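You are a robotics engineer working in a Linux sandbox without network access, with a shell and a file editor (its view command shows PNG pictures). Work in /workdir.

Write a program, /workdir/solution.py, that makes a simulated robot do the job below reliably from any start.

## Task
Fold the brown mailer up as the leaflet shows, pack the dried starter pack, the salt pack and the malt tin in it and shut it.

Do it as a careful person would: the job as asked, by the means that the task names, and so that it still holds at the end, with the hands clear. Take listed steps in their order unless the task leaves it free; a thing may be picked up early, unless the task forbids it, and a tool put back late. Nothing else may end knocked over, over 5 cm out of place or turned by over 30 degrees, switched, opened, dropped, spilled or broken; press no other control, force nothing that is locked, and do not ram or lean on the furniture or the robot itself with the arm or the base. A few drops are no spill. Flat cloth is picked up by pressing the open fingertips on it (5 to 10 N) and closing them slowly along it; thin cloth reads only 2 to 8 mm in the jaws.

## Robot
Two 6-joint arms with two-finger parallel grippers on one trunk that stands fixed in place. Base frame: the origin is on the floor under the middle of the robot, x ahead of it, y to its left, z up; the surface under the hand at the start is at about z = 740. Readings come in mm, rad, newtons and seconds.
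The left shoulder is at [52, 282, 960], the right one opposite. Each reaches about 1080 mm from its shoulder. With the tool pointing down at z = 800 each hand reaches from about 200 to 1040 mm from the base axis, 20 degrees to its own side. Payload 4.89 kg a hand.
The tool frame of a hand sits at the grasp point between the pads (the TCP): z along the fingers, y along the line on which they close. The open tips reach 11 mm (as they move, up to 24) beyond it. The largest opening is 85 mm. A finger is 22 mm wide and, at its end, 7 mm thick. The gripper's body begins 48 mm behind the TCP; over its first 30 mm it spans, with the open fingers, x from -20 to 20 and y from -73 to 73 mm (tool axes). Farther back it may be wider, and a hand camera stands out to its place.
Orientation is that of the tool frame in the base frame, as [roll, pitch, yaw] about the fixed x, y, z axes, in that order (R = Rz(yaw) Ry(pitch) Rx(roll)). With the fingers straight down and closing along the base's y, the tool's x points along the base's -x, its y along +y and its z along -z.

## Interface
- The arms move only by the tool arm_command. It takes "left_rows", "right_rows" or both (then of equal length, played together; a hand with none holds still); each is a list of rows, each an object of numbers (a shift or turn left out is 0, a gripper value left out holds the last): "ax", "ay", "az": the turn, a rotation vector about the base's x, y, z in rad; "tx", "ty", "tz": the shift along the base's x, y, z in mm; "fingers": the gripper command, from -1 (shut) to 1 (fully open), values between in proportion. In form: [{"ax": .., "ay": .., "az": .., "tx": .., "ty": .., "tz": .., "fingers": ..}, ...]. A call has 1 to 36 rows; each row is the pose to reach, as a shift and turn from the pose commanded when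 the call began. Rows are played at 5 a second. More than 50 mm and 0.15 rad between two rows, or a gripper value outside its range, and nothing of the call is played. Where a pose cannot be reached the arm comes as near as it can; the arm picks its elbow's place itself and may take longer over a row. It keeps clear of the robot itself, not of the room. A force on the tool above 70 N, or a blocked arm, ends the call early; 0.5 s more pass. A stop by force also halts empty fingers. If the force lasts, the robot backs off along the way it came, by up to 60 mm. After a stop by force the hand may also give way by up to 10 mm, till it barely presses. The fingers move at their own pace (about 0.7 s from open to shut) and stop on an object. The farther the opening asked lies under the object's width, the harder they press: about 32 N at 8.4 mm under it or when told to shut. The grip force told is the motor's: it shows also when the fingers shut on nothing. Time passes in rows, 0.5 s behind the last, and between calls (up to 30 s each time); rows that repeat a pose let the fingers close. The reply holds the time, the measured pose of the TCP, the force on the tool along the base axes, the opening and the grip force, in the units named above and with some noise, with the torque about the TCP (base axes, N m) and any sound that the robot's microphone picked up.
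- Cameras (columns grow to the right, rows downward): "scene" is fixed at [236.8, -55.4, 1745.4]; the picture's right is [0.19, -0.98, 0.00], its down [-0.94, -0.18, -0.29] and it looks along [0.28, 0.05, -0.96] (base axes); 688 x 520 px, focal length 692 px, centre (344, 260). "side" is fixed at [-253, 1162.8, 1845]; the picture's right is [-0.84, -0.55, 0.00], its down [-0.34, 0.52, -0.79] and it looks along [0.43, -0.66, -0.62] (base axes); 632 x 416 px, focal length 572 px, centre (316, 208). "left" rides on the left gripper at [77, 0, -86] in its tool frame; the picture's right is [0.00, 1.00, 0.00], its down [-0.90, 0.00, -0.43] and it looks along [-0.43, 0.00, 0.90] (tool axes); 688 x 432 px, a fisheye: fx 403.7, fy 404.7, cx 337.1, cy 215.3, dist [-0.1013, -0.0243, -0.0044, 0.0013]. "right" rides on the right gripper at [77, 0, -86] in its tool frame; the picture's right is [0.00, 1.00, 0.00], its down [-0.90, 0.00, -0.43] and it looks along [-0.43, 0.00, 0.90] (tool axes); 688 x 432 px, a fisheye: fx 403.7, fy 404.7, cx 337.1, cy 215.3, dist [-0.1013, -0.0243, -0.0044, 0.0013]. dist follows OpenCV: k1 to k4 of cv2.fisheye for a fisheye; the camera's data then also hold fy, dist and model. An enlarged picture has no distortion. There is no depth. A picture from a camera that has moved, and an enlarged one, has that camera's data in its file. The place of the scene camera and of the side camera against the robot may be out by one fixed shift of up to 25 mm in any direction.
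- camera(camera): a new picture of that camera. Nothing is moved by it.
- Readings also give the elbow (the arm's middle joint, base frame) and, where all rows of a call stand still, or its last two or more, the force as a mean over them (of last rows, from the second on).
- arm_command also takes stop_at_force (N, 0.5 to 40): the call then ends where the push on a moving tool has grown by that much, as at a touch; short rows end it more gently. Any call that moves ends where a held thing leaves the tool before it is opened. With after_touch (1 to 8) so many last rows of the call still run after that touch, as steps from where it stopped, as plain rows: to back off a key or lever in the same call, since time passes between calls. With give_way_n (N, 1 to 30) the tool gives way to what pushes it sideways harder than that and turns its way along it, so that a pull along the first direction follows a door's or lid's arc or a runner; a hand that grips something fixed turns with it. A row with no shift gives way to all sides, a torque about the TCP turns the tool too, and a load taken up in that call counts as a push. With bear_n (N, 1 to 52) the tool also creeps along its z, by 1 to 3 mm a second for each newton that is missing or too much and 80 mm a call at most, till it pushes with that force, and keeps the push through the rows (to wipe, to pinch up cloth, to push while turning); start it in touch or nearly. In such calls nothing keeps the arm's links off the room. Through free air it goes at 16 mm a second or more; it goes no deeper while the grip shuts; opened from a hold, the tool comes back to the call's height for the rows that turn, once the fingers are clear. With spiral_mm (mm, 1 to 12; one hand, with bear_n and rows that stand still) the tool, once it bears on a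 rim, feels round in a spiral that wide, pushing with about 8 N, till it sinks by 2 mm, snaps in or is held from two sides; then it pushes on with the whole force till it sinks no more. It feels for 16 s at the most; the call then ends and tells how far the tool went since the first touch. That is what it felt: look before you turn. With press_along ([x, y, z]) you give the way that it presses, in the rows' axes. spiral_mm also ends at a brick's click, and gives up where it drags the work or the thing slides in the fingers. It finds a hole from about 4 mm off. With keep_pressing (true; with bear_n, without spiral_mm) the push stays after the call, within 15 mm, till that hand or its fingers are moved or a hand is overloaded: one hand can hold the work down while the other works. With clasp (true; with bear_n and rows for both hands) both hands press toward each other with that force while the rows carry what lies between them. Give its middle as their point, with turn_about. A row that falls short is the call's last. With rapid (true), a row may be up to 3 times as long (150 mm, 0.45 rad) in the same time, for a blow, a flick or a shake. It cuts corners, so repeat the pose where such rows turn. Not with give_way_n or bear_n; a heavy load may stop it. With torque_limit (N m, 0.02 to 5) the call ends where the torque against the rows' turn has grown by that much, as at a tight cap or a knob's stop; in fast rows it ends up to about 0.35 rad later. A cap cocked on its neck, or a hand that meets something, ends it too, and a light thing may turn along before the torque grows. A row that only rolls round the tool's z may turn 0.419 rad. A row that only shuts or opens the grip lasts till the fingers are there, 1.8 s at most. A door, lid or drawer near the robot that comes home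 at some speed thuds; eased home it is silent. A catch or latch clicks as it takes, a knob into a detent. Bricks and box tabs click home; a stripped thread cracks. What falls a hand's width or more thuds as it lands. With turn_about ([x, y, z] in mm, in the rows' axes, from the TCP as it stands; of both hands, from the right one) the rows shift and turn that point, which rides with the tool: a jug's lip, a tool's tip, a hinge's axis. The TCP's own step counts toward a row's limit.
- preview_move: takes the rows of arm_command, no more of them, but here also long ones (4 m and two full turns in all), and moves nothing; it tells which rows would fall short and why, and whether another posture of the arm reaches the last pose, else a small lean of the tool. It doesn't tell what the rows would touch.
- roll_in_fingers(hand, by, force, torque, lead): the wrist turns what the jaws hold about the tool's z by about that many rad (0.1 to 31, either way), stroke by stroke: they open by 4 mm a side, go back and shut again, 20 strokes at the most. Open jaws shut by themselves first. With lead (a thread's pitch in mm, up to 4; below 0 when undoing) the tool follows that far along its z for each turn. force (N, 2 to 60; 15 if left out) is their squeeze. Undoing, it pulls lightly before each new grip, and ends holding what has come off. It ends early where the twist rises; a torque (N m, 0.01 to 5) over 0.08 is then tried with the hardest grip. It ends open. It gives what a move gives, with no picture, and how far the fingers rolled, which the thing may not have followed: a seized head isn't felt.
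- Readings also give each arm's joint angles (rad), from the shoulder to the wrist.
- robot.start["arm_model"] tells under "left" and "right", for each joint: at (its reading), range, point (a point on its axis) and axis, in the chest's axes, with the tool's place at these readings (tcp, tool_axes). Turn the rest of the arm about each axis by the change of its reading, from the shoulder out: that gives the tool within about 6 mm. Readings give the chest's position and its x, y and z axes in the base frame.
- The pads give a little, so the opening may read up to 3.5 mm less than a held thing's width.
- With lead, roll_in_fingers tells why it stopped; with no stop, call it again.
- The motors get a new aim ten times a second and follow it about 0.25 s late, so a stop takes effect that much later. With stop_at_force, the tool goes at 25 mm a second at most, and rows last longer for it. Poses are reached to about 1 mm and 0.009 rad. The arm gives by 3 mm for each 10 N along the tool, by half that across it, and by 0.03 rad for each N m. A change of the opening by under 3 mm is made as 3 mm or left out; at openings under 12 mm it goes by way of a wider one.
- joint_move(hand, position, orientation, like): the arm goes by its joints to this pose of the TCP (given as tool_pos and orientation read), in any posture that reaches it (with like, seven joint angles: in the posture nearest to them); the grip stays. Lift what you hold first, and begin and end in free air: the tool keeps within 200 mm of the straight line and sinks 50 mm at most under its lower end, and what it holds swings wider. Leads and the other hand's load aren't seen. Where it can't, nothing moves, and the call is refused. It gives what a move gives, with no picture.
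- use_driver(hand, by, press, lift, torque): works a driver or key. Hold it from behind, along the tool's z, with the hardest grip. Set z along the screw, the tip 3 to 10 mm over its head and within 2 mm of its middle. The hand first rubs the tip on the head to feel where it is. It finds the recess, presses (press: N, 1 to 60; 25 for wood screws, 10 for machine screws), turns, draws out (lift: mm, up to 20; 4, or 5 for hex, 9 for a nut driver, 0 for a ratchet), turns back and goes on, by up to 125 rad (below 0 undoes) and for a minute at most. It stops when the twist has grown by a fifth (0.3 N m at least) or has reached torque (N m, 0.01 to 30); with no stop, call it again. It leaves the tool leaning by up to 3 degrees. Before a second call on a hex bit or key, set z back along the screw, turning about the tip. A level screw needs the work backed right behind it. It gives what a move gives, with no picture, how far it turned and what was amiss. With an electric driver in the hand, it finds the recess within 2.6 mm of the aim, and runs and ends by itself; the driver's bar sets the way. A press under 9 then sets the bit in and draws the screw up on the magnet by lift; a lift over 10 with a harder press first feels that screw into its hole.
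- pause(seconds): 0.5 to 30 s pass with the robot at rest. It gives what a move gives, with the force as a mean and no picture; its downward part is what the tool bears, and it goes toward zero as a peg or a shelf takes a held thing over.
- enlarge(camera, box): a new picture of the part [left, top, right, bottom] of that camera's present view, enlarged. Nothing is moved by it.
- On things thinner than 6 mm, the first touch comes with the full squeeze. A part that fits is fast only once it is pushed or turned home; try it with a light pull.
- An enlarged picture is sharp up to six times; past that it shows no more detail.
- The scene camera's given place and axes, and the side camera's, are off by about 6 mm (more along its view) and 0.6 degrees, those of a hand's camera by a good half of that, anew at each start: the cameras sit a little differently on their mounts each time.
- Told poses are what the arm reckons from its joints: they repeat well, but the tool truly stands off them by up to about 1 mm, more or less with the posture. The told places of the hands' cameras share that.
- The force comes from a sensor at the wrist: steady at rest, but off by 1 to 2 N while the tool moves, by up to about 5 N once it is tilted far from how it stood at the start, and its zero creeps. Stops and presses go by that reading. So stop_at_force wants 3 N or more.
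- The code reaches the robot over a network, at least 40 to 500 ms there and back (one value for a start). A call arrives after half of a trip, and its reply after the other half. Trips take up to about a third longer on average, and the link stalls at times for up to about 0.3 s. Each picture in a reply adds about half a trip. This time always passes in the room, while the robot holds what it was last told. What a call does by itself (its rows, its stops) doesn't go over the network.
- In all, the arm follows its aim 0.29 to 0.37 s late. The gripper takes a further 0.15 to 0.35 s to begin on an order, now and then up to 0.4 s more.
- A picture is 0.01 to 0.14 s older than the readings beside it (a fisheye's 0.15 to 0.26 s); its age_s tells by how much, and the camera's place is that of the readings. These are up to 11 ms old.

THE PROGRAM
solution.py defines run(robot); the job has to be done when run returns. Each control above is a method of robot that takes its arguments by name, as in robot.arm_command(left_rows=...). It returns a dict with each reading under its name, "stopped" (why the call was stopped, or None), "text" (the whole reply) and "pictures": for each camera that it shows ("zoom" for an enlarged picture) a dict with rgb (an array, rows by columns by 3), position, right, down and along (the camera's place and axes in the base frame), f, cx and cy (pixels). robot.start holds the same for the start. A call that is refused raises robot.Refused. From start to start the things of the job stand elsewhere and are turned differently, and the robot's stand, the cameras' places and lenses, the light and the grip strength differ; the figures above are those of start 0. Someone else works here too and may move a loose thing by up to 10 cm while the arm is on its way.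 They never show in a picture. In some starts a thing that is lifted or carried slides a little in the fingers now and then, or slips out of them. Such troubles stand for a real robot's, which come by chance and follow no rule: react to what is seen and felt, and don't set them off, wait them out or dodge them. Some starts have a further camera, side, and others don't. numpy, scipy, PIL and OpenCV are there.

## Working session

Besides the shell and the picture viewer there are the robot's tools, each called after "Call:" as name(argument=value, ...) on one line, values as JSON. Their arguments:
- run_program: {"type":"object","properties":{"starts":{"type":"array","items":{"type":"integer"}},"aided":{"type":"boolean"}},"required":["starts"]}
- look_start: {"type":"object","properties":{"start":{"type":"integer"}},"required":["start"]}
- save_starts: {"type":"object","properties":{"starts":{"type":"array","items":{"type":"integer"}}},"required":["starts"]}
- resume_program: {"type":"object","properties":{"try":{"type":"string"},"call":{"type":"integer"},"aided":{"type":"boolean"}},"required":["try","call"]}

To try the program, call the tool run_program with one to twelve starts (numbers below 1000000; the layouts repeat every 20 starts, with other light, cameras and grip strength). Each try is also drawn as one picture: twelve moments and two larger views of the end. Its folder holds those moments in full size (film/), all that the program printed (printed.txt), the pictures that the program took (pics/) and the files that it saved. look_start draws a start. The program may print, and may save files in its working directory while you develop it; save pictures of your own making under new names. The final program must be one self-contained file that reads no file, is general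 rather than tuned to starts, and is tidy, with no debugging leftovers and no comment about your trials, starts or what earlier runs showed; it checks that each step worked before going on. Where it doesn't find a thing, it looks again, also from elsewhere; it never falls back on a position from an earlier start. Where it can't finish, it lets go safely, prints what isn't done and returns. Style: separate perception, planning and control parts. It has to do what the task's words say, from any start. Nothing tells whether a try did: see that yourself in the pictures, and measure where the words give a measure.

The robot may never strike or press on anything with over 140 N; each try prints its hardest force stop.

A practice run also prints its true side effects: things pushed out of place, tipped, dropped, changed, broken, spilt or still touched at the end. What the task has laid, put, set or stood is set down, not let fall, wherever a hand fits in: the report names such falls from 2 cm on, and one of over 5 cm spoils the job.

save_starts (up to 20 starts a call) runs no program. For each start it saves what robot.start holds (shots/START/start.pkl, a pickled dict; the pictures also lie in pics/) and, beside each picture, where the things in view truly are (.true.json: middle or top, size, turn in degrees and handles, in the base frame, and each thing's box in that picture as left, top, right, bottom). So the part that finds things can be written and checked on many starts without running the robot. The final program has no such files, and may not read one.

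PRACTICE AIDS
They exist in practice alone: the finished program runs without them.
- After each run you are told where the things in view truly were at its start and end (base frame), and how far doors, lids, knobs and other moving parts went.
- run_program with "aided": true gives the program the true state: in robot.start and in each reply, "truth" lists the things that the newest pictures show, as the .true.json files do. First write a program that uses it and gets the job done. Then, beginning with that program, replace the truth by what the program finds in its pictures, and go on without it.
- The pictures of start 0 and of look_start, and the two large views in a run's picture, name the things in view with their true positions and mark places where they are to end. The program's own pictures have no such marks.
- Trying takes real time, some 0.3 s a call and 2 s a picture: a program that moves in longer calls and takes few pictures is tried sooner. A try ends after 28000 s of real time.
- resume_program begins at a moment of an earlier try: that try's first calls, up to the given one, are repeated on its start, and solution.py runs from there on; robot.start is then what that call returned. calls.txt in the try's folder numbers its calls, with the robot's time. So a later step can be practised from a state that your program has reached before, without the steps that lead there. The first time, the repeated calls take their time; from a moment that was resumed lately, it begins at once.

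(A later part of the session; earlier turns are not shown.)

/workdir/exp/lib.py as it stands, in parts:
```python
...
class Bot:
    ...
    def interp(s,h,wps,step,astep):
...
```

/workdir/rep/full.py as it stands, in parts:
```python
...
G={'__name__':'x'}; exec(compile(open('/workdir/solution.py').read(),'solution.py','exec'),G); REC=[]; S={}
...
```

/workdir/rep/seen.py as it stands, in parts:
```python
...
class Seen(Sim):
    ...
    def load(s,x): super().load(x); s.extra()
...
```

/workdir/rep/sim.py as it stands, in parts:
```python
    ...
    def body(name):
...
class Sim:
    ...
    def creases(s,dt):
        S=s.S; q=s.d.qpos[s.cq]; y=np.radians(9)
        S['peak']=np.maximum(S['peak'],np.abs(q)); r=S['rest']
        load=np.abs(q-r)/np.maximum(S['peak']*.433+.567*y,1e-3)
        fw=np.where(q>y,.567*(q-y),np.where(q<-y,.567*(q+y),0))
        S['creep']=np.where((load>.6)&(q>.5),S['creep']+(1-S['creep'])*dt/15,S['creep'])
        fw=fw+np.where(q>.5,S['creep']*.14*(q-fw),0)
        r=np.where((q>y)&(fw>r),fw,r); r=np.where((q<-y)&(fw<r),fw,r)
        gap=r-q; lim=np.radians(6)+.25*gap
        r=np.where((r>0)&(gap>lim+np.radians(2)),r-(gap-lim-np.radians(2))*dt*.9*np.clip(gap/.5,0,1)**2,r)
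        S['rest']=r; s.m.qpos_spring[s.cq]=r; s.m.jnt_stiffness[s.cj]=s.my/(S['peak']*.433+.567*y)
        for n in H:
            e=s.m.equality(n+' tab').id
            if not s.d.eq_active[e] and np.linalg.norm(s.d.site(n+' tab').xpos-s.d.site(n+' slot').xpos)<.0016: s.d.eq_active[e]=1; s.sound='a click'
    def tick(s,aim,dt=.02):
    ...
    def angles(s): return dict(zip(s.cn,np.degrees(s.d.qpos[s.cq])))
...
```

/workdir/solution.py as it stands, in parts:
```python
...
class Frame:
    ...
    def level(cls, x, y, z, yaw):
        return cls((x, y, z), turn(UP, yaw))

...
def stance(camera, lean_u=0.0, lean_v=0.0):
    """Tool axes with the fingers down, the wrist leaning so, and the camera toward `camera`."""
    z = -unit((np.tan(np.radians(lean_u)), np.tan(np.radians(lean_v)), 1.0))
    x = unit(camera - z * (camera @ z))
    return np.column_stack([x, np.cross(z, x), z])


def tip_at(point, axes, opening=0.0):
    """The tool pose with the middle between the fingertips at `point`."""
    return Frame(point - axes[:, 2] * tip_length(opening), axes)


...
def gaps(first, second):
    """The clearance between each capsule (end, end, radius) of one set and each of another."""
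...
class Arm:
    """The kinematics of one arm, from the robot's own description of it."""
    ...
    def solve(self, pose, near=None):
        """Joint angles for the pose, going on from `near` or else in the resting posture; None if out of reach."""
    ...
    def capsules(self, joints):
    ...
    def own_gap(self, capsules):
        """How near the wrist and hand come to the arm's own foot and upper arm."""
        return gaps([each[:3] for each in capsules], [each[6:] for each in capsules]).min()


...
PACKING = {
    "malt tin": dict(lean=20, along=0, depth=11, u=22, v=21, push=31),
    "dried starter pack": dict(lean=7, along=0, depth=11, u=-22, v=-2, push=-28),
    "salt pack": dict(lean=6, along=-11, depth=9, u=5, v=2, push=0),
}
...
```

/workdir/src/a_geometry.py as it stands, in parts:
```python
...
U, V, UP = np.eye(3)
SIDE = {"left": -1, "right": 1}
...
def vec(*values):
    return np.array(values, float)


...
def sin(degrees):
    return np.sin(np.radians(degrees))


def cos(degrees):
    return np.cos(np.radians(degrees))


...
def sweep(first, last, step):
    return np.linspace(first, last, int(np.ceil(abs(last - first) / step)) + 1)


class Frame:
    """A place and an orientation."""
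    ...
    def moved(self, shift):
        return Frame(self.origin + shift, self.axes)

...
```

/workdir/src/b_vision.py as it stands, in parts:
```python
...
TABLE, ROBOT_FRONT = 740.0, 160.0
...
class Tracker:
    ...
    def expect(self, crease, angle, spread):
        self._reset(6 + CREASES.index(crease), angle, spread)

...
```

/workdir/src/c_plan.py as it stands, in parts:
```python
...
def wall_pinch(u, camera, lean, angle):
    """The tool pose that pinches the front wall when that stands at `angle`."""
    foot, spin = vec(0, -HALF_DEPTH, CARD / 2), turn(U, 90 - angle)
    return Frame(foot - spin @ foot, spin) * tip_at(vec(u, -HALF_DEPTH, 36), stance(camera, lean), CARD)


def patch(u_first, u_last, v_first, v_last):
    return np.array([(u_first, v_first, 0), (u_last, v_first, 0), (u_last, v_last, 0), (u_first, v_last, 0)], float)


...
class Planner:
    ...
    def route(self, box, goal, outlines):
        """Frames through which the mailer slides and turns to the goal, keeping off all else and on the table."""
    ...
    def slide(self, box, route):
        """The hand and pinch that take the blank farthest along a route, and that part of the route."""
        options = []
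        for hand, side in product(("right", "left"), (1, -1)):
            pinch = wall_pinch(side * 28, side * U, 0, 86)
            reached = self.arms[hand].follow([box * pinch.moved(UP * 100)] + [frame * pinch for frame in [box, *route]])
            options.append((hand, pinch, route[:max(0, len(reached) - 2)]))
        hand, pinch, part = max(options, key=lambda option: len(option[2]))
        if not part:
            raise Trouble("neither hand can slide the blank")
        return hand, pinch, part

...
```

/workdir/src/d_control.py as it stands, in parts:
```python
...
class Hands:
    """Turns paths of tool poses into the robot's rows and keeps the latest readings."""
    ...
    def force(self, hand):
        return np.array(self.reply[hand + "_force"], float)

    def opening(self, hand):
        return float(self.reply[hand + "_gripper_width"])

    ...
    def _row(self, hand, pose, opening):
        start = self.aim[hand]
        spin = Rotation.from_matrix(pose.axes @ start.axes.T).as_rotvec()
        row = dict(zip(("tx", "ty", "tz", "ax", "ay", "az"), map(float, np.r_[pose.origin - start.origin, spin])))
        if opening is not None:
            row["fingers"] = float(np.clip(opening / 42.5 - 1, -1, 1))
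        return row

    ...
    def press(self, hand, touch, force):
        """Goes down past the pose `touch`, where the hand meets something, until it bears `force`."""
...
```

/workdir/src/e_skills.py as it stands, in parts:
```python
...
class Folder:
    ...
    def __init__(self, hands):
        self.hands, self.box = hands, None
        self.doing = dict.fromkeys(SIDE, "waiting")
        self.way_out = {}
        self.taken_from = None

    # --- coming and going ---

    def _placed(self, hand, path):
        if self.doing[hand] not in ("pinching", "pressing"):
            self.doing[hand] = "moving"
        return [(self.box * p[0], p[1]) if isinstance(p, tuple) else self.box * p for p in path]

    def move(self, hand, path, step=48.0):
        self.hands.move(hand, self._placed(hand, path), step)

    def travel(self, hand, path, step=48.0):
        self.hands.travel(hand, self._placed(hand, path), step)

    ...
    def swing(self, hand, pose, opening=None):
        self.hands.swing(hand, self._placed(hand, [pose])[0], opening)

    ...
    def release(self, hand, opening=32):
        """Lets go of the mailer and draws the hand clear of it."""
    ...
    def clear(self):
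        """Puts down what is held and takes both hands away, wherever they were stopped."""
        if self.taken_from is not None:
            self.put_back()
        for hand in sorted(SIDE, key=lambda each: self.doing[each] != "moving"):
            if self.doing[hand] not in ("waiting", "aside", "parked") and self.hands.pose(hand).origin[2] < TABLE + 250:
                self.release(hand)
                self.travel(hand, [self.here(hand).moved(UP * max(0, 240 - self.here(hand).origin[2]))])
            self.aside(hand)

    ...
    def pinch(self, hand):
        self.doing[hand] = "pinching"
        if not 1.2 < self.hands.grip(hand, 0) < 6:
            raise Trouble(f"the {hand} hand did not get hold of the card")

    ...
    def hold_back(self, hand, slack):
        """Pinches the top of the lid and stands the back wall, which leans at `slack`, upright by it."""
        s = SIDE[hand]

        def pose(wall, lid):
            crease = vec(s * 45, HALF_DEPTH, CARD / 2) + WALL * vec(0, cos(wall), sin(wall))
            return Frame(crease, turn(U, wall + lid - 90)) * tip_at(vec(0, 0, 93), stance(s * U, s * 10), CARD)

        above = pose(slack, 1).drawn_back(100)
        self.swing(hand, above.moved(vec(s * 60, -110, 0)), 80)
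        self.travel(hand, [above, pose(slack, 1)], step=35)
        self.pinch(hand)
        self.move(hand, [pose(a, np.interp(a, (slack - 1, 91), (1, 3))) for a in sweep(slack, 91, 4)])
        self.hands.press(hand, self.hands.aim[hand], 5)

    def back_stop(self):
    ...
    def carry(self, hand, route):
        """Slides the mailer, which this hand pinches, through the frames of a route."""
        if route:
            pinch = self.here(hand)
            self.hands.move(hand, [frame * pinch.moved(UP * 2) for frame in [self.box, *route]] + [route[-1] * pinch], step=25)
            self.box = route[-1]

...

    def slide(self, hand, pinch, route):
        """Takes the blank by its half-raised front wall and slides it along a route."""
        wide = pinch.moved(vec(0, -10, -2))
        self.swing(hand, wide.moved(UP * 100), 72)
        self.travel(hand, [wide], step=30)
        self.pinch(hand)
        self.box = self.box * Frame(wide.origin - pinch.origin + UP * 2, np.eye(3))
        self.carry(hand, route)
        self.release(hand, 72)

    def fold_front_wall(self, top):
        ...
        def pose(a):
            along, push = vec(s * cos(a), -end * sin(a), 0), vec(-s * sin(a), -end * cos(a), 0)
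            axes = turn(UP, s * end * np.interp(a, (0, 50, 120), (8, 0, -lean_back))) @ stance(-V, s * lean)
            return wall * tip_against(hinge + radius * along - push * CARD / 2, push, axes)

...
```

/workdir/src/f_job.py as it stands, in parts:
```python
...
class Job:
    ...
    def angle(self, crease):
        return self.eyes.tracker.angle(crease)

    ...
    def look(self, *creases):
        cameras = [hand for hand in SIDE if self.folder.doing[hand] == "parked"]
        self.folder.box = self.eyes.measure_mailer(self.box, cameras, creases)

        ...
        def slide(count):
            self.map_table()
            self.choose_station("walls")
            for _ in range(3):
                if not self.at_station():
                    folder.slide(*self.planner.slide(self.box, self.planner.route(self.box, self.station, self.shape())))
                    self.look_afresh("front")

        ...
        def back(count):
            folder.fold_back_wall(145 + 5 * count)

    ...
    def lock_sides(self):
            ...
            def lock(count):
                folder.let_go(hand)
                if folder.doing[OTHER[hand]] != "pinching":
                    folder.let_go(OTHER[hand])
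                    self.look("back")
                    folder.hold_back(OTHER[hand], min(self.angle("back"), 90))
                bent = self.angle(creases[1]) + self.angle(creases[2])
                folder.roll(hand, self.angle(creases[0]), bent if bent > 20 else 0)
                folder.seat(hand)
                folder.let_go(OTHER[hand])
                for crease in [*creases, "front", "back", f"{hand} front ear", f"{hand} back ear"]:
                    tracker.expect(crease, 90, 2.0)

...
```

```bash
cd /workdir; python3 - <<'E'
import re
p='src/e_skills.py'; s=open(p).read()
s=s.replace('''        self.way_out = {}
        self.taken_from = None
''','''        self.way_out = {}
        self.last_moved = None
        self.taken_from = None
''')
s=s.replace('''            self.doing[hand] = "moving"
        return [(self.box''','''            self.doing[hand] = "moving"
        self.last_moved = hand
        return [(self.box''')
s=s.replace('''        for hand in sorted(SIDE, key=lambda each: self.doing[each] != "moving"):
            if self.doing[hand] not in ("waiting", "aside", "parked") and self.hands.pose(hand).origin[2] < TABLE + 250:
                self.release(hand)
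''','''        for hand in sorted(SIDE, key=lambda each: (self.doing[each] != "moving", each != self.last_moved)):
            if self.doing[hand] not in ("waiting", "aside", "parked") and self.hands.pose(hand).origin[2] < TABLE + 250:
                self.release(hand, 60)
''')
s=s.replace('''        self.move(hand, [pose(a, np.interp(a, (slack - 1, 91), (1, 3))) for a in sweep(slack, 91, 4)])
        self.hands.press(hand, self.hands.aim[hand], 5)
''','''        sunk = self.hands.press(hand, self.hands.aim[hand], 5).origin - (self.box * pose(slack, 1)).origin
        self.move(hand, [pose(a, np.interp(a, (slack - 1, 91), (1, 3))).moved(UP * sunk[2]) for a in sweep(slack, 91, 4)])
''')
s=s.replace('''    def slide(self, hand, pinch, route):
        """Takes the blank by its half-raised front wall and slides it along a route."""
        wide = pinch.moved(vec(0, -10, -2))
        self.swing(hand, wide.moved(UP * 100), 72)
        self.travel(hand, [wide], step=30)
        self.pinch(hand)
        self.box = self.box * Frame(wide.origin - pinch.origin + UP * 2, np.eye(3))
        self.carry(hand, route)
        self.release(hand, 72)
''','''    def slide(self, hand, side, route):
        """Takes the blank by its half-raised front wall, slides it along a route and eases the wall back."""
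        wide = slide_pinch(side).moved(vec(0, -10, -2))
        self.swing(hand, wide.moved(UP * 100), 72)
        self.travel(hand, [wide], step=30)
        self.pinch(hand)
        self.box = self.box * Frame(V * -10, np.eye(3))
        self.carry(hand, route)
        self.move(hand, [slide_pinch(side, a).moved(-UP * 2) for a in sweep(86, 62, 8)])
        self.release(hand, 44)
''')
open(p,'w').write(s)
p='src/c_plan.py'; s=open(p).read()
s=s.replace('''def patch(''','''def slide_pinch(side, angle=86):
    return wall_pinch(side * 28, side * U, 0, angle)


def patch(''')
s=s.replace('''            pinch = wall_pinch(side * 28, side * U, 0, 86)
''','''            pinch = slide_pinch(side)
''').replace('''options.append((hand, pinch, route[:max(0, len(reached) - 2)]))
        hand, pinch, part''','''options.append((hand, side, route[:max(0, len(reached) - 2)]))
        hand, side, part''').replace("return hand, pinch, part","return hand, side, part").replace("The hand and pinch that take","The hand and side of the wall that take")
open(p,'w').write(s)
p='src/f_job.py'; s=open(p).read()
s=s.replace('''min(self.angle("back"), 90))
''','''min(self.angle("back"), 90))
                    tracker.expect("back", 90, 2.0)
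                    self.look()
''')
open(p,'w').write(s)
E
./mk src/x_dev.py; ./r rep/full.py 15; sed -n '8,12p;44,200p' /tmp/dry/15/log.txt | cut -c1-230
```

```text
locking the side walls: the right tab did not click into its slot
locking the side walls: the right tab did not click into its slot
locking the side walls: the right tab did not click into its slot
Stopped: the right tab did not click into its slot. Not done: locking the side walls; packing the three things; folding the lid's flap and wings; shutting the lid.
15 sim 515 real 68 {'front wall': 81, 'back wall': 76, 'lid': 6, 'tuck flap': 0, 'left back ear': 82, 'left lid wing': 0, 'left outer wall': 46, 'left wall top': 0, 'left inner wall': 0, 'right back ear': 83, 'right lid wing': 0, 'right outer wall': 17, 'right inner wall': 35} [array([381.,  70.,   7.]), array([390., 195.,   7.]), array([518., -59.,   7.])]
  44 t 67 map edge 284 back 752 {'malt': ['382 -255 -90'], 'drie': ['510 -118 -100'], 'salt': ['632 -125 -175']} sc 0.85,0.27,0.18,0.89,0.40,0.20,0.92,0.19,0.18
  44 t 67 station walls 392 238 -90 
  44 t 67 plan slide right 8 of 8 392 238 -90 
  48 t 78   carry right err(-1.4 -0.5 0.2) fw=86 R[ 4.8  0.3 10. ] w2.6  
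  51 t 82   slide right err(-1.3 -0.6 0.2) fw=59  HITS {'arms 2 7 10', 'arms 2 7 20'} 
 165 t298   scoop left err(-0.3 -0.0 0.1) low=12 lwt=5 liw=5 R[ 2.8 -0.   4.2] w2.6  
 168 t308   raise_side left err(0.2 0.1 0.0) low=46 lwt=0 liw=0 R[0.1 0.  1.2] w2.6  
 170 t308 look 448 262 -90 L1625 err(0.3 0.2 -0.1) sc 0.72
 176 t313 look 449 261 -90 L3140 err(0.3 0.2 -0.1) fw=81 sc 0.95
 182 t322   hold_back left err(0.3 3.0 -0.1) bw=87 L[0.5 0.4 6. ] w2.8  
 184 t322 look 446 262 -90 L2110 err(0.2 0.3 -0.1) sc 0.83
 187 t333   roll right err(0.5 0.9 0.0) fw=84 rbe=89 row=88 rwt=78 riw=77 L[0.1 0.3 2.7] w2.8 R[-1.9  0.   1.5] w52.2  
 196 t363 !! seat the right tab did not click into its slot err(-1.8 1.7 -0.2) rwt=63 riw=105 L[1.  0.2 1.1] w2.8 R[-1.2 -0.1  0.1] w26.1 maxF 44 
 205 t377 look 444 261 -90 L1195 err(0.5 0.2 -0.1) fw=81 bw=76 rbe=83 row=51 rwt=41 riw=72 [row~60/51] [rwt~9/41] [riw~1/72] HITS {'left spr tuck flap'} sc 0.71
 210 t382 look 444 261 -90 L3175 err(0.4 0.2 -0.1) [row~60/51] [rwt~9/41] [riw~2/72] sc 0.95
 216 t391   hold_back left err(0.4 3.0 -0.1) bw=87 L[0.5 0.4 6. ] w2.8  
 218 t391 look 441 261 -90 L1830 err(0.3 0.4 -0.2) [row~60/51] [rwt~9/41] [riw~2/72] sc 0.82
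 220 t402   roll right err(4.4 -0.2 0.2) lbe=85 rbe=92 rfe=91 row=14 rwt=121 riw=28 L[-6.7  0.5  7.5] w2.8 R[ 2.5 -0.   2.5] w52.3  maxF 64 
 229 t431 !! seat the right tab did not click into its slot err(0.3 0.4 -0.1) row=8 rwt=114 riw=61 L[0.1 0.4 0.5] w2.8 R[-0.  0.  0.] w26.0 maxF 51 
 238 t445 look 441 261 -90 L1190 err(0.3 0.3 -0.1) bw=76 lbe=82 rbe=83 rfe=87 row=18 rwt=89 riw=35 [row~48/18] [rwt~13/89] [riw~1/35] HITS {'left spr tuck flap'} sc 0.71
 243 t450 look 441 261 -90 L2915 err(0.5 0.5 -0.1) [row~48/18] [rwt~13/89] [riw~1/35] sc 0.93
 249 t459   hold_back left err(0.5 3.1 -0.1) bw=87 L[0.5 0.4 6. ] w2.8  
 251 t459 look 439 261 -90 L1600 err(0.3 0.6 -0.1) [row~48/18] [rwt~13/89] [riw~1/35] sc 0.81
 254 t471   roll right err(0.4 0.8 -0.1) row=4 rwt=104 riw=47 L[-0.   0.3  2.3] w2.8 R[-0.3  0.   0.8] w52.0  
 263 t500 !! seat the right tab did not click into its slot err(0.1 1.2 -0.0) rbe=93 rfe=93 row=8 rwt=115 riw=61 L[-0.   0.3  0.2] w2.8 R[-0.  0.  0.] w26.0 maxF 51 
 272 t515 look 438 261 -90 L1185 err(0.3 0.4 -0.1) bw=76 rbe=83 rfe=87 row=17 rwt=89 riw=35 [row~48/17] [rwt~13/89] [riw~0/35] HITS {'left spr tuck flap'} sc 0.71
 272 t515 end err(0.3 0.4 -0.1) [row~48/17] [rwt~13/89] [riw~0/35] 
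```

```bash
cd /workdir; cat > /tmp/h1.py <<'E'
_old=G['tweak']
def tw(j,spy):
    _old(j,spy); f=j.folder.seat; mv=j.folder.move
    def seat(hand):
        def m(h,*a,**k):
            mv(h,*a,**k); A=s.angles(); R=s.d.body('base').xmat.reshape(3,3)
            print('  ',[round(A[hand+x]) for x in(' outer wall',' wall top',' inner wall')],(s.d.site(hand+' tab').xpos-s.d.site(hand+' slot').xpos)@R*1000,'w%.1f'%j.hands.opening(hand),j.hands.force(hand)@R, [round(A[k]) for k in('front wall','back wall',hand+' front ear',hand+' back ear')])
        j.folder.move=m
        try: f(hand)
        except G['Trouble']: raise SystemExit
        j.folder.move=mv
    j.folder.seat=seat
G['tweak']=tw
E
./r rep/full.py 15 /tmp/h1.py
```

```text
   [90, 60, 120] [ 0.9 -0.   3.5] w8.5 [ 0.3 -0.4 -1.2] [84, 88, 90, 90]
   [90, 68, 113] [ 0.8 -0.   2.6] w8.7 [ 0.5 -2.1 31.6] [85, 87, 89, 89]
   [89, 65, 103] [-11.8  -0.    4.6] w26.2 [-1.5 -0.1 -0.3] [85, 87, 89, 89]
   [90, 57, 123] [0.9 0.  3.7] w8.4 [ 0.6 -0.2 -1.6] [84, 89, 90, 90]
   [90, 68, 113] [ 0.9 -0.   2.6] w8.7 [ 0.4 -3.5 33.3] [85, 87, 89, 89]
   [89, 63, 104] [-11.9   0.    4.8] w26.1 [-1.3 -0.2 -0. ] [84, 87, 89, 89]
   [90, 56, 124] [0.9 0.  3.8] w8.4 [ 0.5 -0.2 -1.7] [84, 89, 90, 90]
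   [90, 73, 107] [0.8 0.  2. ] w8.8 [ 0.2 -2.8 37.6] [85, 87, 89, 89]
   [89, 63, 105] [-12.1  -0.    4.9] w26.1 [-1.2 -0.1  0.1] [84, 87, 89, 89]
```

```bash
cd /workdir; sed -i 's/xpos)<.0016: s.d.eq_active/xpos)<.003: s.d.eq_active/' rep/sim.py; ./r rep/full.py 15; sed -n '50,200p' /tmp/dry/15/log.txt | cut -c1-230
```

```text
shutting the lid: the right hand was stopped: force
shutting the lid: the right hand was stopped: force
shutting the lid: the right hand was stopped: force
Stopped: the right hand was stopped: force. Not done: shutting the lid.
15 sim 679 real 86 {'lid': 11, 'tuck flap': 73, 'left lid wing': 84, 'right lid wing': 85} [array([-49., -14.,  10.]), array([  6., -17.,  10.]), array([55., -2., 10.])]
 187 t333   roll right err(0.5 0.9 0.0) fw=84 rbe=89 row=88 rwt=78 riw=77 L[0.1 0.3 2.7] w2.8 R[-1.9  0.   1.5] w52.2  
 188 t337     > heard: click 
 191 t345   seat right err(0.4 1.3 -0.0) rfe=90 rwt=84 riw=96 L[-0.4  0.3  1.2] w2.8 R[ 0.4 -0.3 -0.5] w9.2  maxF 32 
 196 t349 look 445 262 -90 L1905 err(0.1 0.2 -0.2) [rwt~88/83] [riw~91/97] sc 0.57
 199 t361   roll left err(0.4 -0.2 -0.1) fw=87 lbe=89 low=89 lwt=91 liw=62 L[ 1.7 -0.1  1.8] w52.2 R[-1.3  0.2 -0.3] w9.2  
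 200 t364     > heard: click 
 203 t372   seat left err(-0.2 0.1 -0.1) liw=91 L[-1.2  0.4 -0.1] w9.2 R[ 1.2 -0.4 -0.5] w9.2  maxF 35 
 208 t378 look 445 261 -90 L1670 err(0.2 0.0 -0.1) lwt=87 rwt=87 riw=93 sc 0.79
 214 t387 thing malt 382 -256 -90 err [-0.5  0.5] 53 sc 0.86,0.94
 218 t392   pick  err(0.3 -0.1 -0.1) w45.8 
 220 t392 look 445 261 -90 L1800 err(0.2 0.1 -0.1) sc 0.94
 226 t403   put  err(0.2 0.1 -0.1)  
 229 t409   shove  err(-0.3 0.1 -0.1)  
 232 t413 inside malt True [('malt', array([52.7, 24.9, 11.5]), 0), ('drie', array([379.8,  67.1,   8.5]), 0), ('salt', array([387.1, 192.2,   8.5]), 0)] sc 0.90
 235 t417 thing drie 510 -119 -100 err [0. 0.] -1 sc 0.89,0.95
 239 t422   pick  err(-0.3 0.1 -0.1) w44.7 
 241 t422 look 445 261 -91 L1780 err(0.3 0.2 -0.2) sc 0.92
 247 t432   put  err(0.3 0.2 -0.2)  
 250 t438   shove  err(0.3 0.2 -0.2)  
 253 t442 inside drie True [('malt', array([52.7, 24.9, 11.5]), 0), ('drie', array([-49.5,  -1.6,  11.5]), 0), ('salt', array([387.1, 192.2,   8.5]), 0)] sc 0.89
 256 t447 thing salt 635 -126 -175 err [0.  0.5] 1 sc 0.91,0.95
 260 t453   pick  err(0.3 0.2 -0.2) w39.8 
 262 t453 look 445 261 -91 L1800 err(0.3 0.2 -0.2) sc 0.82
 266 t461     > touch 
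 268 t464   put  err(0.3 0.2 -0.2)  
 271 t468 inside salt True [('malt', array([52.7, 24.9, 11.5]), 0), ('drie', array([-50. ,  -1.6,  11.5]), 0), ('salt', array([ 5.4,  2.8, 11.5]), 0)] sc 0.90
 276 t474 station lid 464 198 -90 
 281 t479 look 445 261 -90 L2710 err(0.4 0.3 -0.0) sc 0.77
 285 t485   hold_front right err(0.4 0.1 -0.0) lwt=90 R[-0.1 -0.3  4.8] w2.6  
 287 t485 look 445 261 -90 L1435 err(0.4 0.1 -0.1) sc 0.55
 289 t489   carry right err(0.2 0.7 -0.1) R[ 0.9 -2.1  3.5] w2.6  
 292 t490 look 464 198 -90 L1365 err(0.2 0.1 -0.2) sc 0.56
 298 t510   fold_flap  err(0.3 -0.5 -0.2) tf=50 R[0.  0.  0.2] w2.6  HITS {'left spr left lid wing'} 
 300 t510 look 464 198 -90 L1580 err(-0.0 0.1 -0.2) sc 0.52
 304 t522   fold_wing left err(-1.1 -0.1 -0.0) llw=84 R[ 0.4  0.2 -0.5] w2.6  
 307 t525 look 464 198 -90 L1120 err(-0.2 0.3 -0.0) sc 0.52
 313 t529 look 464 197 -90 L2395 err(0.3 0.3 -0.0) sc 0.75
 317 t536   hold_under_flap left err(0.3 -0.0 -0.0) L[ 0.  -0.2  4.8] w2.6  
 319 t536 look 464 197 -90 L1430 err(0.3 0.1 0.1) sc 0.55
 323 t548   fold_wing right err(1.4 -0.2 -0.3) rlw=85 L[-0.5  0.4  1. ] w2.6  HITS {'left palm tuck flap'} 
 326 t551 look 465 198 -90 L1110 err(0.6 0.1 0.1) [rlw~93/85] sc 0.54
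 328 t560   carry left err(0.6 0.4 0.3) L[-1.2 -0.3  1.1] w2.6  
 331 t563 look 464 197 -0 L1100 err(0.4 -0.3 -0.1) [rlw~93/85] sc 0.28
 337 t574 look 464 197 -0 L990 err(0.2 -0.4 -0.2) sc 0.76
 341 t583   back_stop  err(0.3 2.8 -0.2) L[0.  1.  0.4] w-0.0  
 342 t583 look 464 194 -0 L920 err(0.3 -0.1 -0.2) sc 0.71
 347 t594     > force maxF 70 
 347 t594 !! tuck_in the right hand was stopped: force err(0.3 10.3 -0.0) bw=91 lid=25 tf=124 lwt=96 liw=84 rwt=95 riw=85 L[ 0. -0.  0.] w-0.0 
 354 t609 look 464 192 -1 L890 err(0.2 -0.2 -0.2) bw=88 lid=11 tf=70 lwt=92 liw=88 rwt=90 riw=89 [tf~63/70] sc 0.75
 358 t618   back_stop  err(0.2 2.5 -0.2) L[0.  0.9 0.4] w-0.0  
 359 t618 look 464 190 -1 L850 err(0.2 0.0 -0.2) [tf~64/70] sc 0.71
 364 t630     > force maxF 70 
 364 t630 !! tuck_in the right hand was stopped: force err(0.2 13.3 0.0) bw=91 lid=24 tf=127 liw=85 rwt=94 riw=86 L[-0. -0.  0.] w-0.0 
 371 t644 look 463 201 -1 L860 err(0.1 -0.8 -0.2) bw=87 lid=11 tf=73 liw=88 rwt=90 riw=89 sc 0.71
 375 t653   back_stop  err(0.1 2.6 -0.2) L[0.  0.9 0.3] w-0.0  
 376 t653 look 464 198 -1 L850 err(0.3 -0.3 -0.2) sc 0.71
 381 t665     > force maxF 70 
 381 t665 !! tuck_in the right hand was stopped: force err(0.2 12.7 0.0) bw=91 lid=25 tf=127 lwt=95 liw=84 rwt=95 riw=85 L[ 0. -0.  0.] w-0.0 
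 388 t679 look 463 198 -0 L895 err(0.2 -0.3 -0.2) bw=87 lid=11 tf=73 lwt=91 liw=88 rwt=90 riw=89 sc 0.75
 388 t679 end err(0.2 -0.3 -0.2) 
```

```bash
cd /workdir; python3 - <<'E'
p='rep/sim.py'; s=open(p).read()
s=s.replace("        fw=fw+np.where(q>.5,","        fw=fw*np.array([1.1 if 'wing' in n else 1 for n in s.cn])\n        fw=fw+np.where(q>.5,")
open(p,'w').write(s)
E
cat > all.sh <<'E'
#!/bin/bash
# all.sh hook layouts...
cd /workdir; hook=$1; shift
export OMP_NUM_THREADS=1 OPENBLAS_NUM_THREADS=1
printf '%s\n' "$@" | xargs -P2 -I{} sh -c "./r rep/full.py {} $hook > /tmp/dry/out{}.txt 2>&1"
for n in "$@"; do cut -c1-250 /tmp/dry/out$n.txt; done
E
chmod +x all.sh; ./all.sh "" 15 0 1 2 3 4 5 6 7 8
```

```text
The mailer is folded, packed and shut.
15 sim 628 real 85 {} [array([-49.,   5.,  10.]), array([ 6.,  7., 10.]), array([55., 27., 10.])]
packing the three things: the dried starter pack is out of reach
packing the three things: the dried starter pack is out of reach
packing the three things: the dried starter pack is out of reach
Stopped: the dried starter pack is out of reach. Not done: packing the three things; folding the lid's flap and wings; shutting the lid.
0 sim 420 real 57 {'lid': 6, 'tuck flap': 0, 'left lid wing': 0, 'right lid wing': 0} [array([ 490., -137.,    7.]), array([398.,  -6.,   7.]), array([54., 24., 10.])]
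The mailer is folded, packed and shut.
1 sim 628 real 82 {} [array([-48.,   6.,  10.]), array([ 6.,  6., 10.]), array([56., 27., 10.])]
The mailer is folded, packed and shut.
2 sim 634 real 80 {} [array([-53.,   1.,  10.]), array([ 2.,  6., 10.]), array([51., 25., 10.])]
The mailer is folded, packed and shut.
3 sim 628 real 78 {} [array([-50.,   1.,  10.]), array([ 4.,  2., 10.]), array([56., 22., 10.])]
The mailer is folded, packed and shut.
4 sim 624 real 75 {} [array([-50.,   5.,  10.]), array([ 5.,  6., 10.]), array([56., 27., 10.])]
The mailer is folded, packed and shut.
5 sim 625 real 73 {} [array([-49.,   6.,  10.]), array([ 5.,  8., 10.]), array([54., 27., 10.])]
The mailer is folded, packed and shut.
6 sim 615 real 71 {} [array([-50.,   4.,  10.]), array([ 5.,  6., 10.]), array([54., 27., 10.])]
The mailer is folded, packed and shut.
7 sim 625 real 72 {} [array([-49.,   5.,  10.]), array([ 6.,  5., 10.]), array([55., 27., 10.])]
The mailer is folded, packed and shut.
8 sim 634 real 72 {} [array([-46.,  12.,  10.]), array([ 9., 11., 10.]), array([58., 27., 10.])]
```

```bash
cd /workdir; (./all.sh "" 9 10 11 12 13 14 16 17 18 19 > /tmp/dry/b2.txt 2>&1 &); for n in 15 0 1 2 3 4 5 6 7 8; do echo "== $n"; grep -E "HITS|station|plan|!!" /tmp/dry/$n/log.txt | sed -E 's/err\([^)]*\)//; s/[LR]\[[^]]*\] w[-0-9.]*//g; s/sc [0-9.,]*//; s/ +/ /g' | cut -c1-150; done; grep -E "thing|map" /tmp/dry/0/log.txt
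```

```text
== 15
 21 t 31 plan left -60 [-1.7 -4.7 -8.7] 
 44 t 67 station walls 392 238 -90 
 44 t 67 plan slide right 8 of 8 392 238 -90 
 51 t 82 slide right fw=59 HITS {'arms 2 7 10', 'arms 2 7 20'} 
 55 t 89 look 392 236 -90 L1710 HITS {'arms 2 7 0', 'arms 2 7 10'} 
 92 t190 station sides 448 262 -90 
 196 t349 look 445 262 -90 L1930 [rwt~88/83] [riw~91/97] HITS {'left spr tuck flap'} 
 276 t474 station lid 464 198 -90 
 298 t510 fold_flap tf=50 HITS {'left spr left lid wing'} 
 323 t548 fold_wing right rlw=93 HITS {'left palm tuck flap'} 
== 0
 21 t 31 plan left -60 [-1.7 -4.7 -8.7] 
 44 t 67 station walls 320 238 -90 
 44 t 67 plan slide right 9 of 9 320 238 -90 
 51 t 83 slide right fw=59 HITS {'arms 2 7 10'} 
 92 t191 station sides 448 262 -90 
== 1
 21 t 31 plan right -60 [-1.7 -4.7 -8.7] 
 44 t 67 station walls 392 238 -90 
 44 t 67 plan slide right 12 of 12 392 238 -90 
 51 t 85 slide right fw=59 HITS {'arms 2 7 -40', 'arms 2 7 -30', 'arms 2 7 -50', 'arms 2 7 -10'} 
 55 t 92 look 393 238 -90 L1825 HITS {'arms 2 7 -50', 'arms 2 7 0'} 
 92 t193 station sides 448 262 -90 
 276 t474 station lid 464 198 -90 
 298 t511 fold_flap tf=50 HITS {'left spr left lid wing'} 
 323 t549 fold_wing right rlw=93 HITS {'left palm tuck flap'} 
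== 2
 21 t 31 plan right 60 [ 1.7 -4.7 -8.7] 
 44 t 69 station walls 344 254 -90 
 44 t 69 plan slide right 3 of 3 344 254 -90 
 51 t 84 slide right fw=60 HITS {'arms 2 6 0', 'arms 2 7 20', 'arms 2 7 0'} 
 55 t 90 look 343 253 -90 L2005 HITS {'arms 2 6 0', 'arms 2 7 0'} 
 92 t191 station sides 424 310 -90 
 276 t478 station lid 464 198 -90 
 298 t515 fold_flap tf=50 HITS {'left spr left lid wing'} 
 323 t553 fold_wing right rlw=93 HITS {'left palm tuck flap'} 
== 3
 21 t 33 plan right 60 [ 1.7 -4.7 -8.7] 
 44 t 69 station walls 392 310 -90 
 44 t 69 plan slide right 10 of 10 392 310 -90 
 51 t 86 slide right fw=60 HITS {'arms 2 7 -20', 'arms 2 7 -40', 'arms 2 7 -60', 'arms 2 7 -50'} 
 55 t 93 look 392 311 -90 L2035 HITS {'arms 2 7 -60', 'arms 2 7 10', 'arms 2 7 -30', 'arms 2 7 -70'} 
 92 t194 station sides 448 366 -90 
 276 t473 station lid 464 198 -90 
 298 t512 fold_flap tf=50 HITS {'left spr left lid wing'} 
 323 t549 fold_wing right rlw=93 HITS {'left palm tuck flap'} 
== 4
 21 t 31 plan right 60 [ 1.7 -4.7 -8.7] 
 44 t 67 station walls 376 238 -90 
 44 t 67 plan slide right 8 of 8 376 238 -90 
 51 t 83 slide right fw=59 HITS {'arms 2 7 10', 'arms 2 7 20'} 
 55 t 89 look 376 238 -89 L1635 HITS {'arms 2 7 10', 'arms 2 6 0', 'arms 2 6 10'} 
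 92 t190 station sides 448 262 -90 
 276 t469 station lid 464 198 -90 
 298 t506 fold_flap tf=50 lwt=90 HITS {'left spr left lid wing'} 
 323 t544 fold_wing right rlw=94 HITS {'left palm tuck flap'} 
== 5
 21 t 32 plan right 60 [ 1.7 -4.7 -8.7] 
 44 t 68 station walls 392 246 -90 
 44 t 68 plan slide right 8 of 8 392 246 -90 
 51 t 85 slide right fw=59 HITS {'arms 2 7 10', 'arms 2 7 0'} 
 55 t 91 look 392 246 -89 L1955 HITS {'arms 2 7 -10', 'arms 2 7 0'} 
 92 t192 station sides 448 286 -90 
 276 t470 station lid 464 198 -90 
 298 t507 fold_flap tf=50 HITS {'left spr left lid wing'} 
 323 t545 fold_wing right rlw=93 HITS {'left palm tuck flap'} 
== 6
 14 t 17 plan right 60 [ 1.7 -4.7 -8.7] 
 37 t 54 station walls 416 334 -90 
 37 t 54 plan slide right 5 of 5 416 334 -90 
 44 t 70 slide right fw=60 HITS {'arms 2 7 -60', 'arms 2 7 -40', 'arms 2 7 0', 'arms 2 7 -50', 'arms 2 7 -70'} 
 48 t 77 look 415 335 -90 L1915 HITS {'arms 2 7 -80', 'arms 2 7 -90', 'arms 2 7 -10', 'arms 2 7 -50'} 
 85 t178 station sides 472 318 -90 
 189 t337 look 467 319 -91 L2015 [rwt~88/83] [riw~91/97] HITS {'left spr tuck flap'} 
 269 t460 station lid 464 198 -90 
 291 t498 fold_flap tf=50 lwt=90 HITS {'left spr left lid wing'} 
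 316 t536 fold_wing right rlw=93 HITS {'left palm tuck flap'} 
== 7
 21 t 31 plan right 60 [ 1.7 -4.7 -8.7] 
 44 t 68 station walls 336 254 -90 
 44 t 68 plan slide right 3 of 3 336 254 -90 
 51 t 82 slide right fw=60 HITS {'arms 2 7 20', 'arms 2 7 0', 'arms 2 6 0'} 
 55 t 89 look 336 254 -89 L1830 HITS {'arms 2 6 10', 'arms 2 6 0'} 
 92 t190 station sides 448 262 -90 
 196 t350 look 443 262 -90 L1825 [rwt~88/83] [riw~91/97] HITS {'left spr tuck flap'} 
 276 t470 station lid 464 198 -90 
 298 t507 fold_flap tf=50 HITS {'left spr left lid wing'} 
 323 t545 fold_wing right rlw=93 HITS {'left palm tuck flap'} 
== 8
 21 t 31 plan left -60 [-1.7 -4.7 -8.7] 
 44 t 68 station walls 416 238 -90 
 44 t 68 plan slide right 16 of 16 416 238 -90 
 51 t 88 slide right fw=59 HITS {'arms 2 7 10', 'arms 2 7 20'} 
 55 t 95 look 416 238 -90 L1825 HITS {'arms 2 7 10', 'arms 2 7 0'} 
 92 t195 station sides 448 262 -90 
 276 t478 station lid 464 198 -90 
 298 t514 fold_flap tf=50 HITS {'left spr left lid wing'} 
 323 t552 fold_wing right rlw=93 HITS {'left palm tuck flap'} 
  21 t 31 map edge 180 back 656 {'malt': ['522 -180 -90'], 'drie': ['308 -225 -70'], 'salt': ['438 -135 -180']} sc 0.88,0.27,0.18,0.88,0.40,0.21,0.92,0.22,0.20
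  44 t 67 map edge 180 back 656 {'malt': ['522 -180 -90'], 'drie': ['308 -225 -70'], 'salt': ['438 -135 -180']} sc 0.88,0.27,0.18,0.88,0.40,0.21,0.92,0.22,0.20
 214 t389 thing malt 522 -182 -90 err [0.3 0.8] 51 sc 0.88,0.95
```

```bash
cd /workdir; cat > /tmp/g1.py <<'E'
import pickle,numpy as np
exec(open('/workdir/solution.py').read().split('# ---------------- development')[0])
np.set_printoptions(precision=0,suppress=True,linewidth=200)
st=pickle.load(open('/workdir/shots/0/start.pkl','rb')); arm=Arm(st,'right'); print(np.degrees(arm.limits), np.degrees(arm.rest), arm.points)
for name,(x,y,yaw) in [('dried starter pack',(308,-225,-70)),('dried starter pack',(245,-171,71)),('dried starter pack',(270,-150,-6))]:
    P=PACKING[name]; grip=tip_at(vec(0,P['along'],17-P['depth']),stance(-V,0,-P['lean']),45)
    for spin in (0,180):
        pose=Frame.level(x,y,740,yaw+spin)*grip
        for dz in (210,110,0):
            q=arm.solve(pose.moved(UP*dz)); print(x,y,yaw+spin,dz,None if q is None else (np.degrees(q),round(arm.own_gap(arm.capsules(q))),np.unravel_index(np.argmin(gaps([e[:3] for e in arm.capsules(q)],[e[6:] for e in arm.capsules(q)])),(3,9))))
E
python3 /tmp/g1.py
```

```text
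[[-170.  170.]
 [ -95.  112.]
 [   2.  164.]
 [ -66.  273.]
 [-170.  170.]
 [-175.  175.]] [ -2.  11. 102. 113.  90.  -2.] [[  60. -420.  960.]
 [  65. -282.  960.]
 [ 139. -416. 1377.]
 [ 501. -429. 1228.]
 [ 506. -302. 1228.]
 [ 606. -306. 1128.]]
308 -225 -70 210 (array([ 12., -32., 139., 114.,  89.,  -8.]), 135, (np.int64(1), np.int64(8)))
308 -225 -70 110 (array([ 12., -20., 150., 137.,  89.,  -8.]), 86, (np.int64(2), np.int64(0)))
308 -225 -70 0 (array([ 12.,   9., 158., 175.,  89.,  -8.]), 29, (np.int64(2), np.int64(0)))
308 -225 110 210 None
308 -225 110 110 None
308 -225 110 0 None
245 -171 71 210 (array([  23.,  -25.,  133.,  102.,   85., -138.]), 177, (np.int64(1), np.int64(4)))
245 -171 71 110 (array([  23.,  -16.,  144.,  123.,   85., -138.]), 126, (np.int64(2), np.int64(0)))
245 -171 71 0 (array([  23.,    7.,  152.,  153.,   85., -138.]), 73, (np.int64(2), np.int64(0)))
245 -171 251 210 (array([ 33., -28., 137., 113.,  95.,  52.]), 165, (np.int64(2), np.int64(0)))
245 -171 251 110 (array([ 33., -17., 148., 135.,  95.,  52.]), 100, (np.int64(2), np.int64(0)))
245 -171 251 0 (array([ 33.,   9., 156., 169.,  95.,  52.]), 47, (np.int64(2), np.int64(0)))
270 -150 -6 210 (array([ 24., -26., 135., 113.,  84., -60.]), 171, (np.int64(2), np.int64(0)))
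270 -150 -6 110 (array([ 24., -15., 146., 135.,  84., -60.]), 110, (np.int64(2), np.int64(0)))
270 -150 -6 0 (array([ 24.,  10., 153., 167.,  84., -60.]), 60, (np.int64(2), np.int64(0)))
270 -150 174 210 (array([ 34., -17., 128., 107.,  95., 130.]), 205, (np.int64(2), np.int64(0)))
270 -150 174 110 (array([ 34.,  -7., 138., 126.,  95., 130.]), 155, (np.int64(2), np.int64(0)))
270 -150 174 0 (array([ 34.,  12., 144., 152.,  95., 130.]), 114, (np.int64(2), np.int64(0)))
```

```bash
cd /workdir; cat > /tmp/x_prev.py <<'E'

def run(robot):
    import pickle
    h=Hands(robot); out=[]
    for hand,s in (('right',-1),('left',1)):
      arm=h.arms[hand]
      for r in (230,260,290,310,330,360):
        for az,lean,yaw in ((35,7,-70),(35,-7,-70),(50,20,-90),(20,0,-150)):
            p=vec(60+r*cos(az),s*(420-r*sin(az)),746)
            if hand=='left': p=vec(60+r*cos(az-10),420-r*sin(az-10),746)
            pose=Frame.level(*p,yaw)*tip_at(vec(0,0,0),stance(-V,0,-lean),45)
            q=arm.solve(pose); g=None if q is None else round(arm.own_gap(arm.capsules(q)))
            rows=[h._row(hand,pose.moved(UP*150),None),h._row(hand,pose,None)]
            t=robot.preview_move(**{hand+'_rows':rows})['text']
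            out.append((hand,r,az,lean,g,None if q is None else round(np.degrees(q[2])),t))
    pickle.dump(out,open('prev.pkl','wb'))
E
./mk /tmp/x_prev.py
```

```text
(no output)
```

Call:
run_program(starts=[0])

```text
start 0: the program ran to its end; ended at 6 s after 48 calls; force stops 0; side effects: none; picture: runs/025_start0/film.png
truly, at the start (base frame, mm): brown mailer middle [428.0, 206.0, 741.0], turned -155.0 degrees; dried starter pack middle [306.0, -229.0, 748.0], turned 21.0 degrees; brown mailer inside top [430.0, 202.0, 743.0], turned -155.0 degrees; salt pack middle [437.0, -137.0, 748.0], turned -87.0 degrees; malt tin middle [525.0, -181.0, 748.0], turned 129.0 degrees; leaflet middle [753.0, 144.0, 873.0], turned -88.0 degrees; leaflet middle [704.0, -440.0, 873.0], turned -90.0 degrees; lid disc middle [490.0, -310.0, 750.0], turned -90.0 degrees; brown mailer left inner wall middle [602.0, 285.0, 741.0], turned to -0.0 degrees (shut 90.0, open 0.0); brown mailer left wall top middle [572.0, 272.0, 741.0], turned to -0.0 degrees (shut 90.0, open 0.0); brown mailer left back ear middle [564.0, 179.0, 741.0], turned to 0.0 degrees (shut 90.0, open 0.0); brown mailer left outer wall middle [541.0, 257.0, 741.0], turned to -0.0 degrees (shut 90.0, open 0.0); raisin jar middle [425.0, -440.0, 799.0], turned -90.0 degrees; brown mailer left lid wing middle [591.0, 101.0, 741.0], turned to 0.0 degrees (shut 90.0, open 0.0); jar seal middle [395.0, -300.0, 745.0], turned -90.0 degrees; brown mailer left front ear middle [497.0, 326.0, 741.0], turned to -0.0 degrees (shut 90.0, open 0.0)
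truly, at the end (base frame, mm): brown mailer middle [428.0, 206.0, 741.0], turned -155.0 degrees; dried starter pack middle [306.0, -229.0, 748.0], turned 21.0 degrees; brown mailer inside top [430.0, 202.0, 743.0], turned -155.0 degrees; salt pack middle [437.0, -137.0, 748.0], turned -87.0 degrees; malt tin middle [525.0, -181.0, 748.0], turned 129.0 degrees; leaflet middle [753.0, 144.0, 873.0], turned -88.0 degrees; leaflet middle [704.0, -440.0, 873.0], turned -90.0 degrees; lid disc middle [490.0, -310.0, 750.0], turned -90.0 degrees; brown mailer left inner wall middle [602.0, 285.0, 741.0], turned to -0.0 degrees (shut 90.0, open 0.0); brown mailer left wall top middle [572.0, 272.0, 741.0], turned to -0.0 degrees (shut 90.0, open 0.0); brown mailer left back ear middle [564.0, 179.0, 741.0], turned to 0.0 degrees (shut 90.0, open 0.0); brown mailer left outer wall middle [541.0, 257.0, 741.0], turned to -0.0 degrees (shut 90.0, open 0.0); raisin jar middle [425.0, -440.0, 799.0], turned -90.0 degrees; brown mailer left lid wing middle [591.0, 101.0, 741.0], turned to 0.0 degrees (shut 90.0, open 0.0); jar seal middle [395.0, -300.0, 745.0], turned -90.0 degrees; brown mailer left front ear middle [497.0, 326.0, 741.0], turned to -0.0 degrees (shut 90.0, open 0.0)
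truly, parts that move: brown mailer left inner wall turns from 90 (shut) to 0 (open) degrees: -0 at the start, -0 to -0 on the way, -0 at the end; brown mailer left wall top turns from 90 (shut) to 0 (open) degrees: -0 at the start, -0 to -0 on the way, -0 at the end; brown mailer left back ear turns from 90 (shut) to 0 (open) degrees: 0 at the start, 0 to 0 on the way, 0 at the end; brown mailer left outer wall turns from 90 (shut) to 0 (open) degrees: -0 at the start, -0 to -0 on the way, -0 at the end; brown mailer left lid wing turns from 90 (shut) to 0 (open) degrees: 0 at the start, 0 to 0 on the way, 0 at the end; brown mailer left front ear turns from 90 (shut) to 0 (open) degrees: -0 at the start, -0 to -0 on the way, -0 at the end
```

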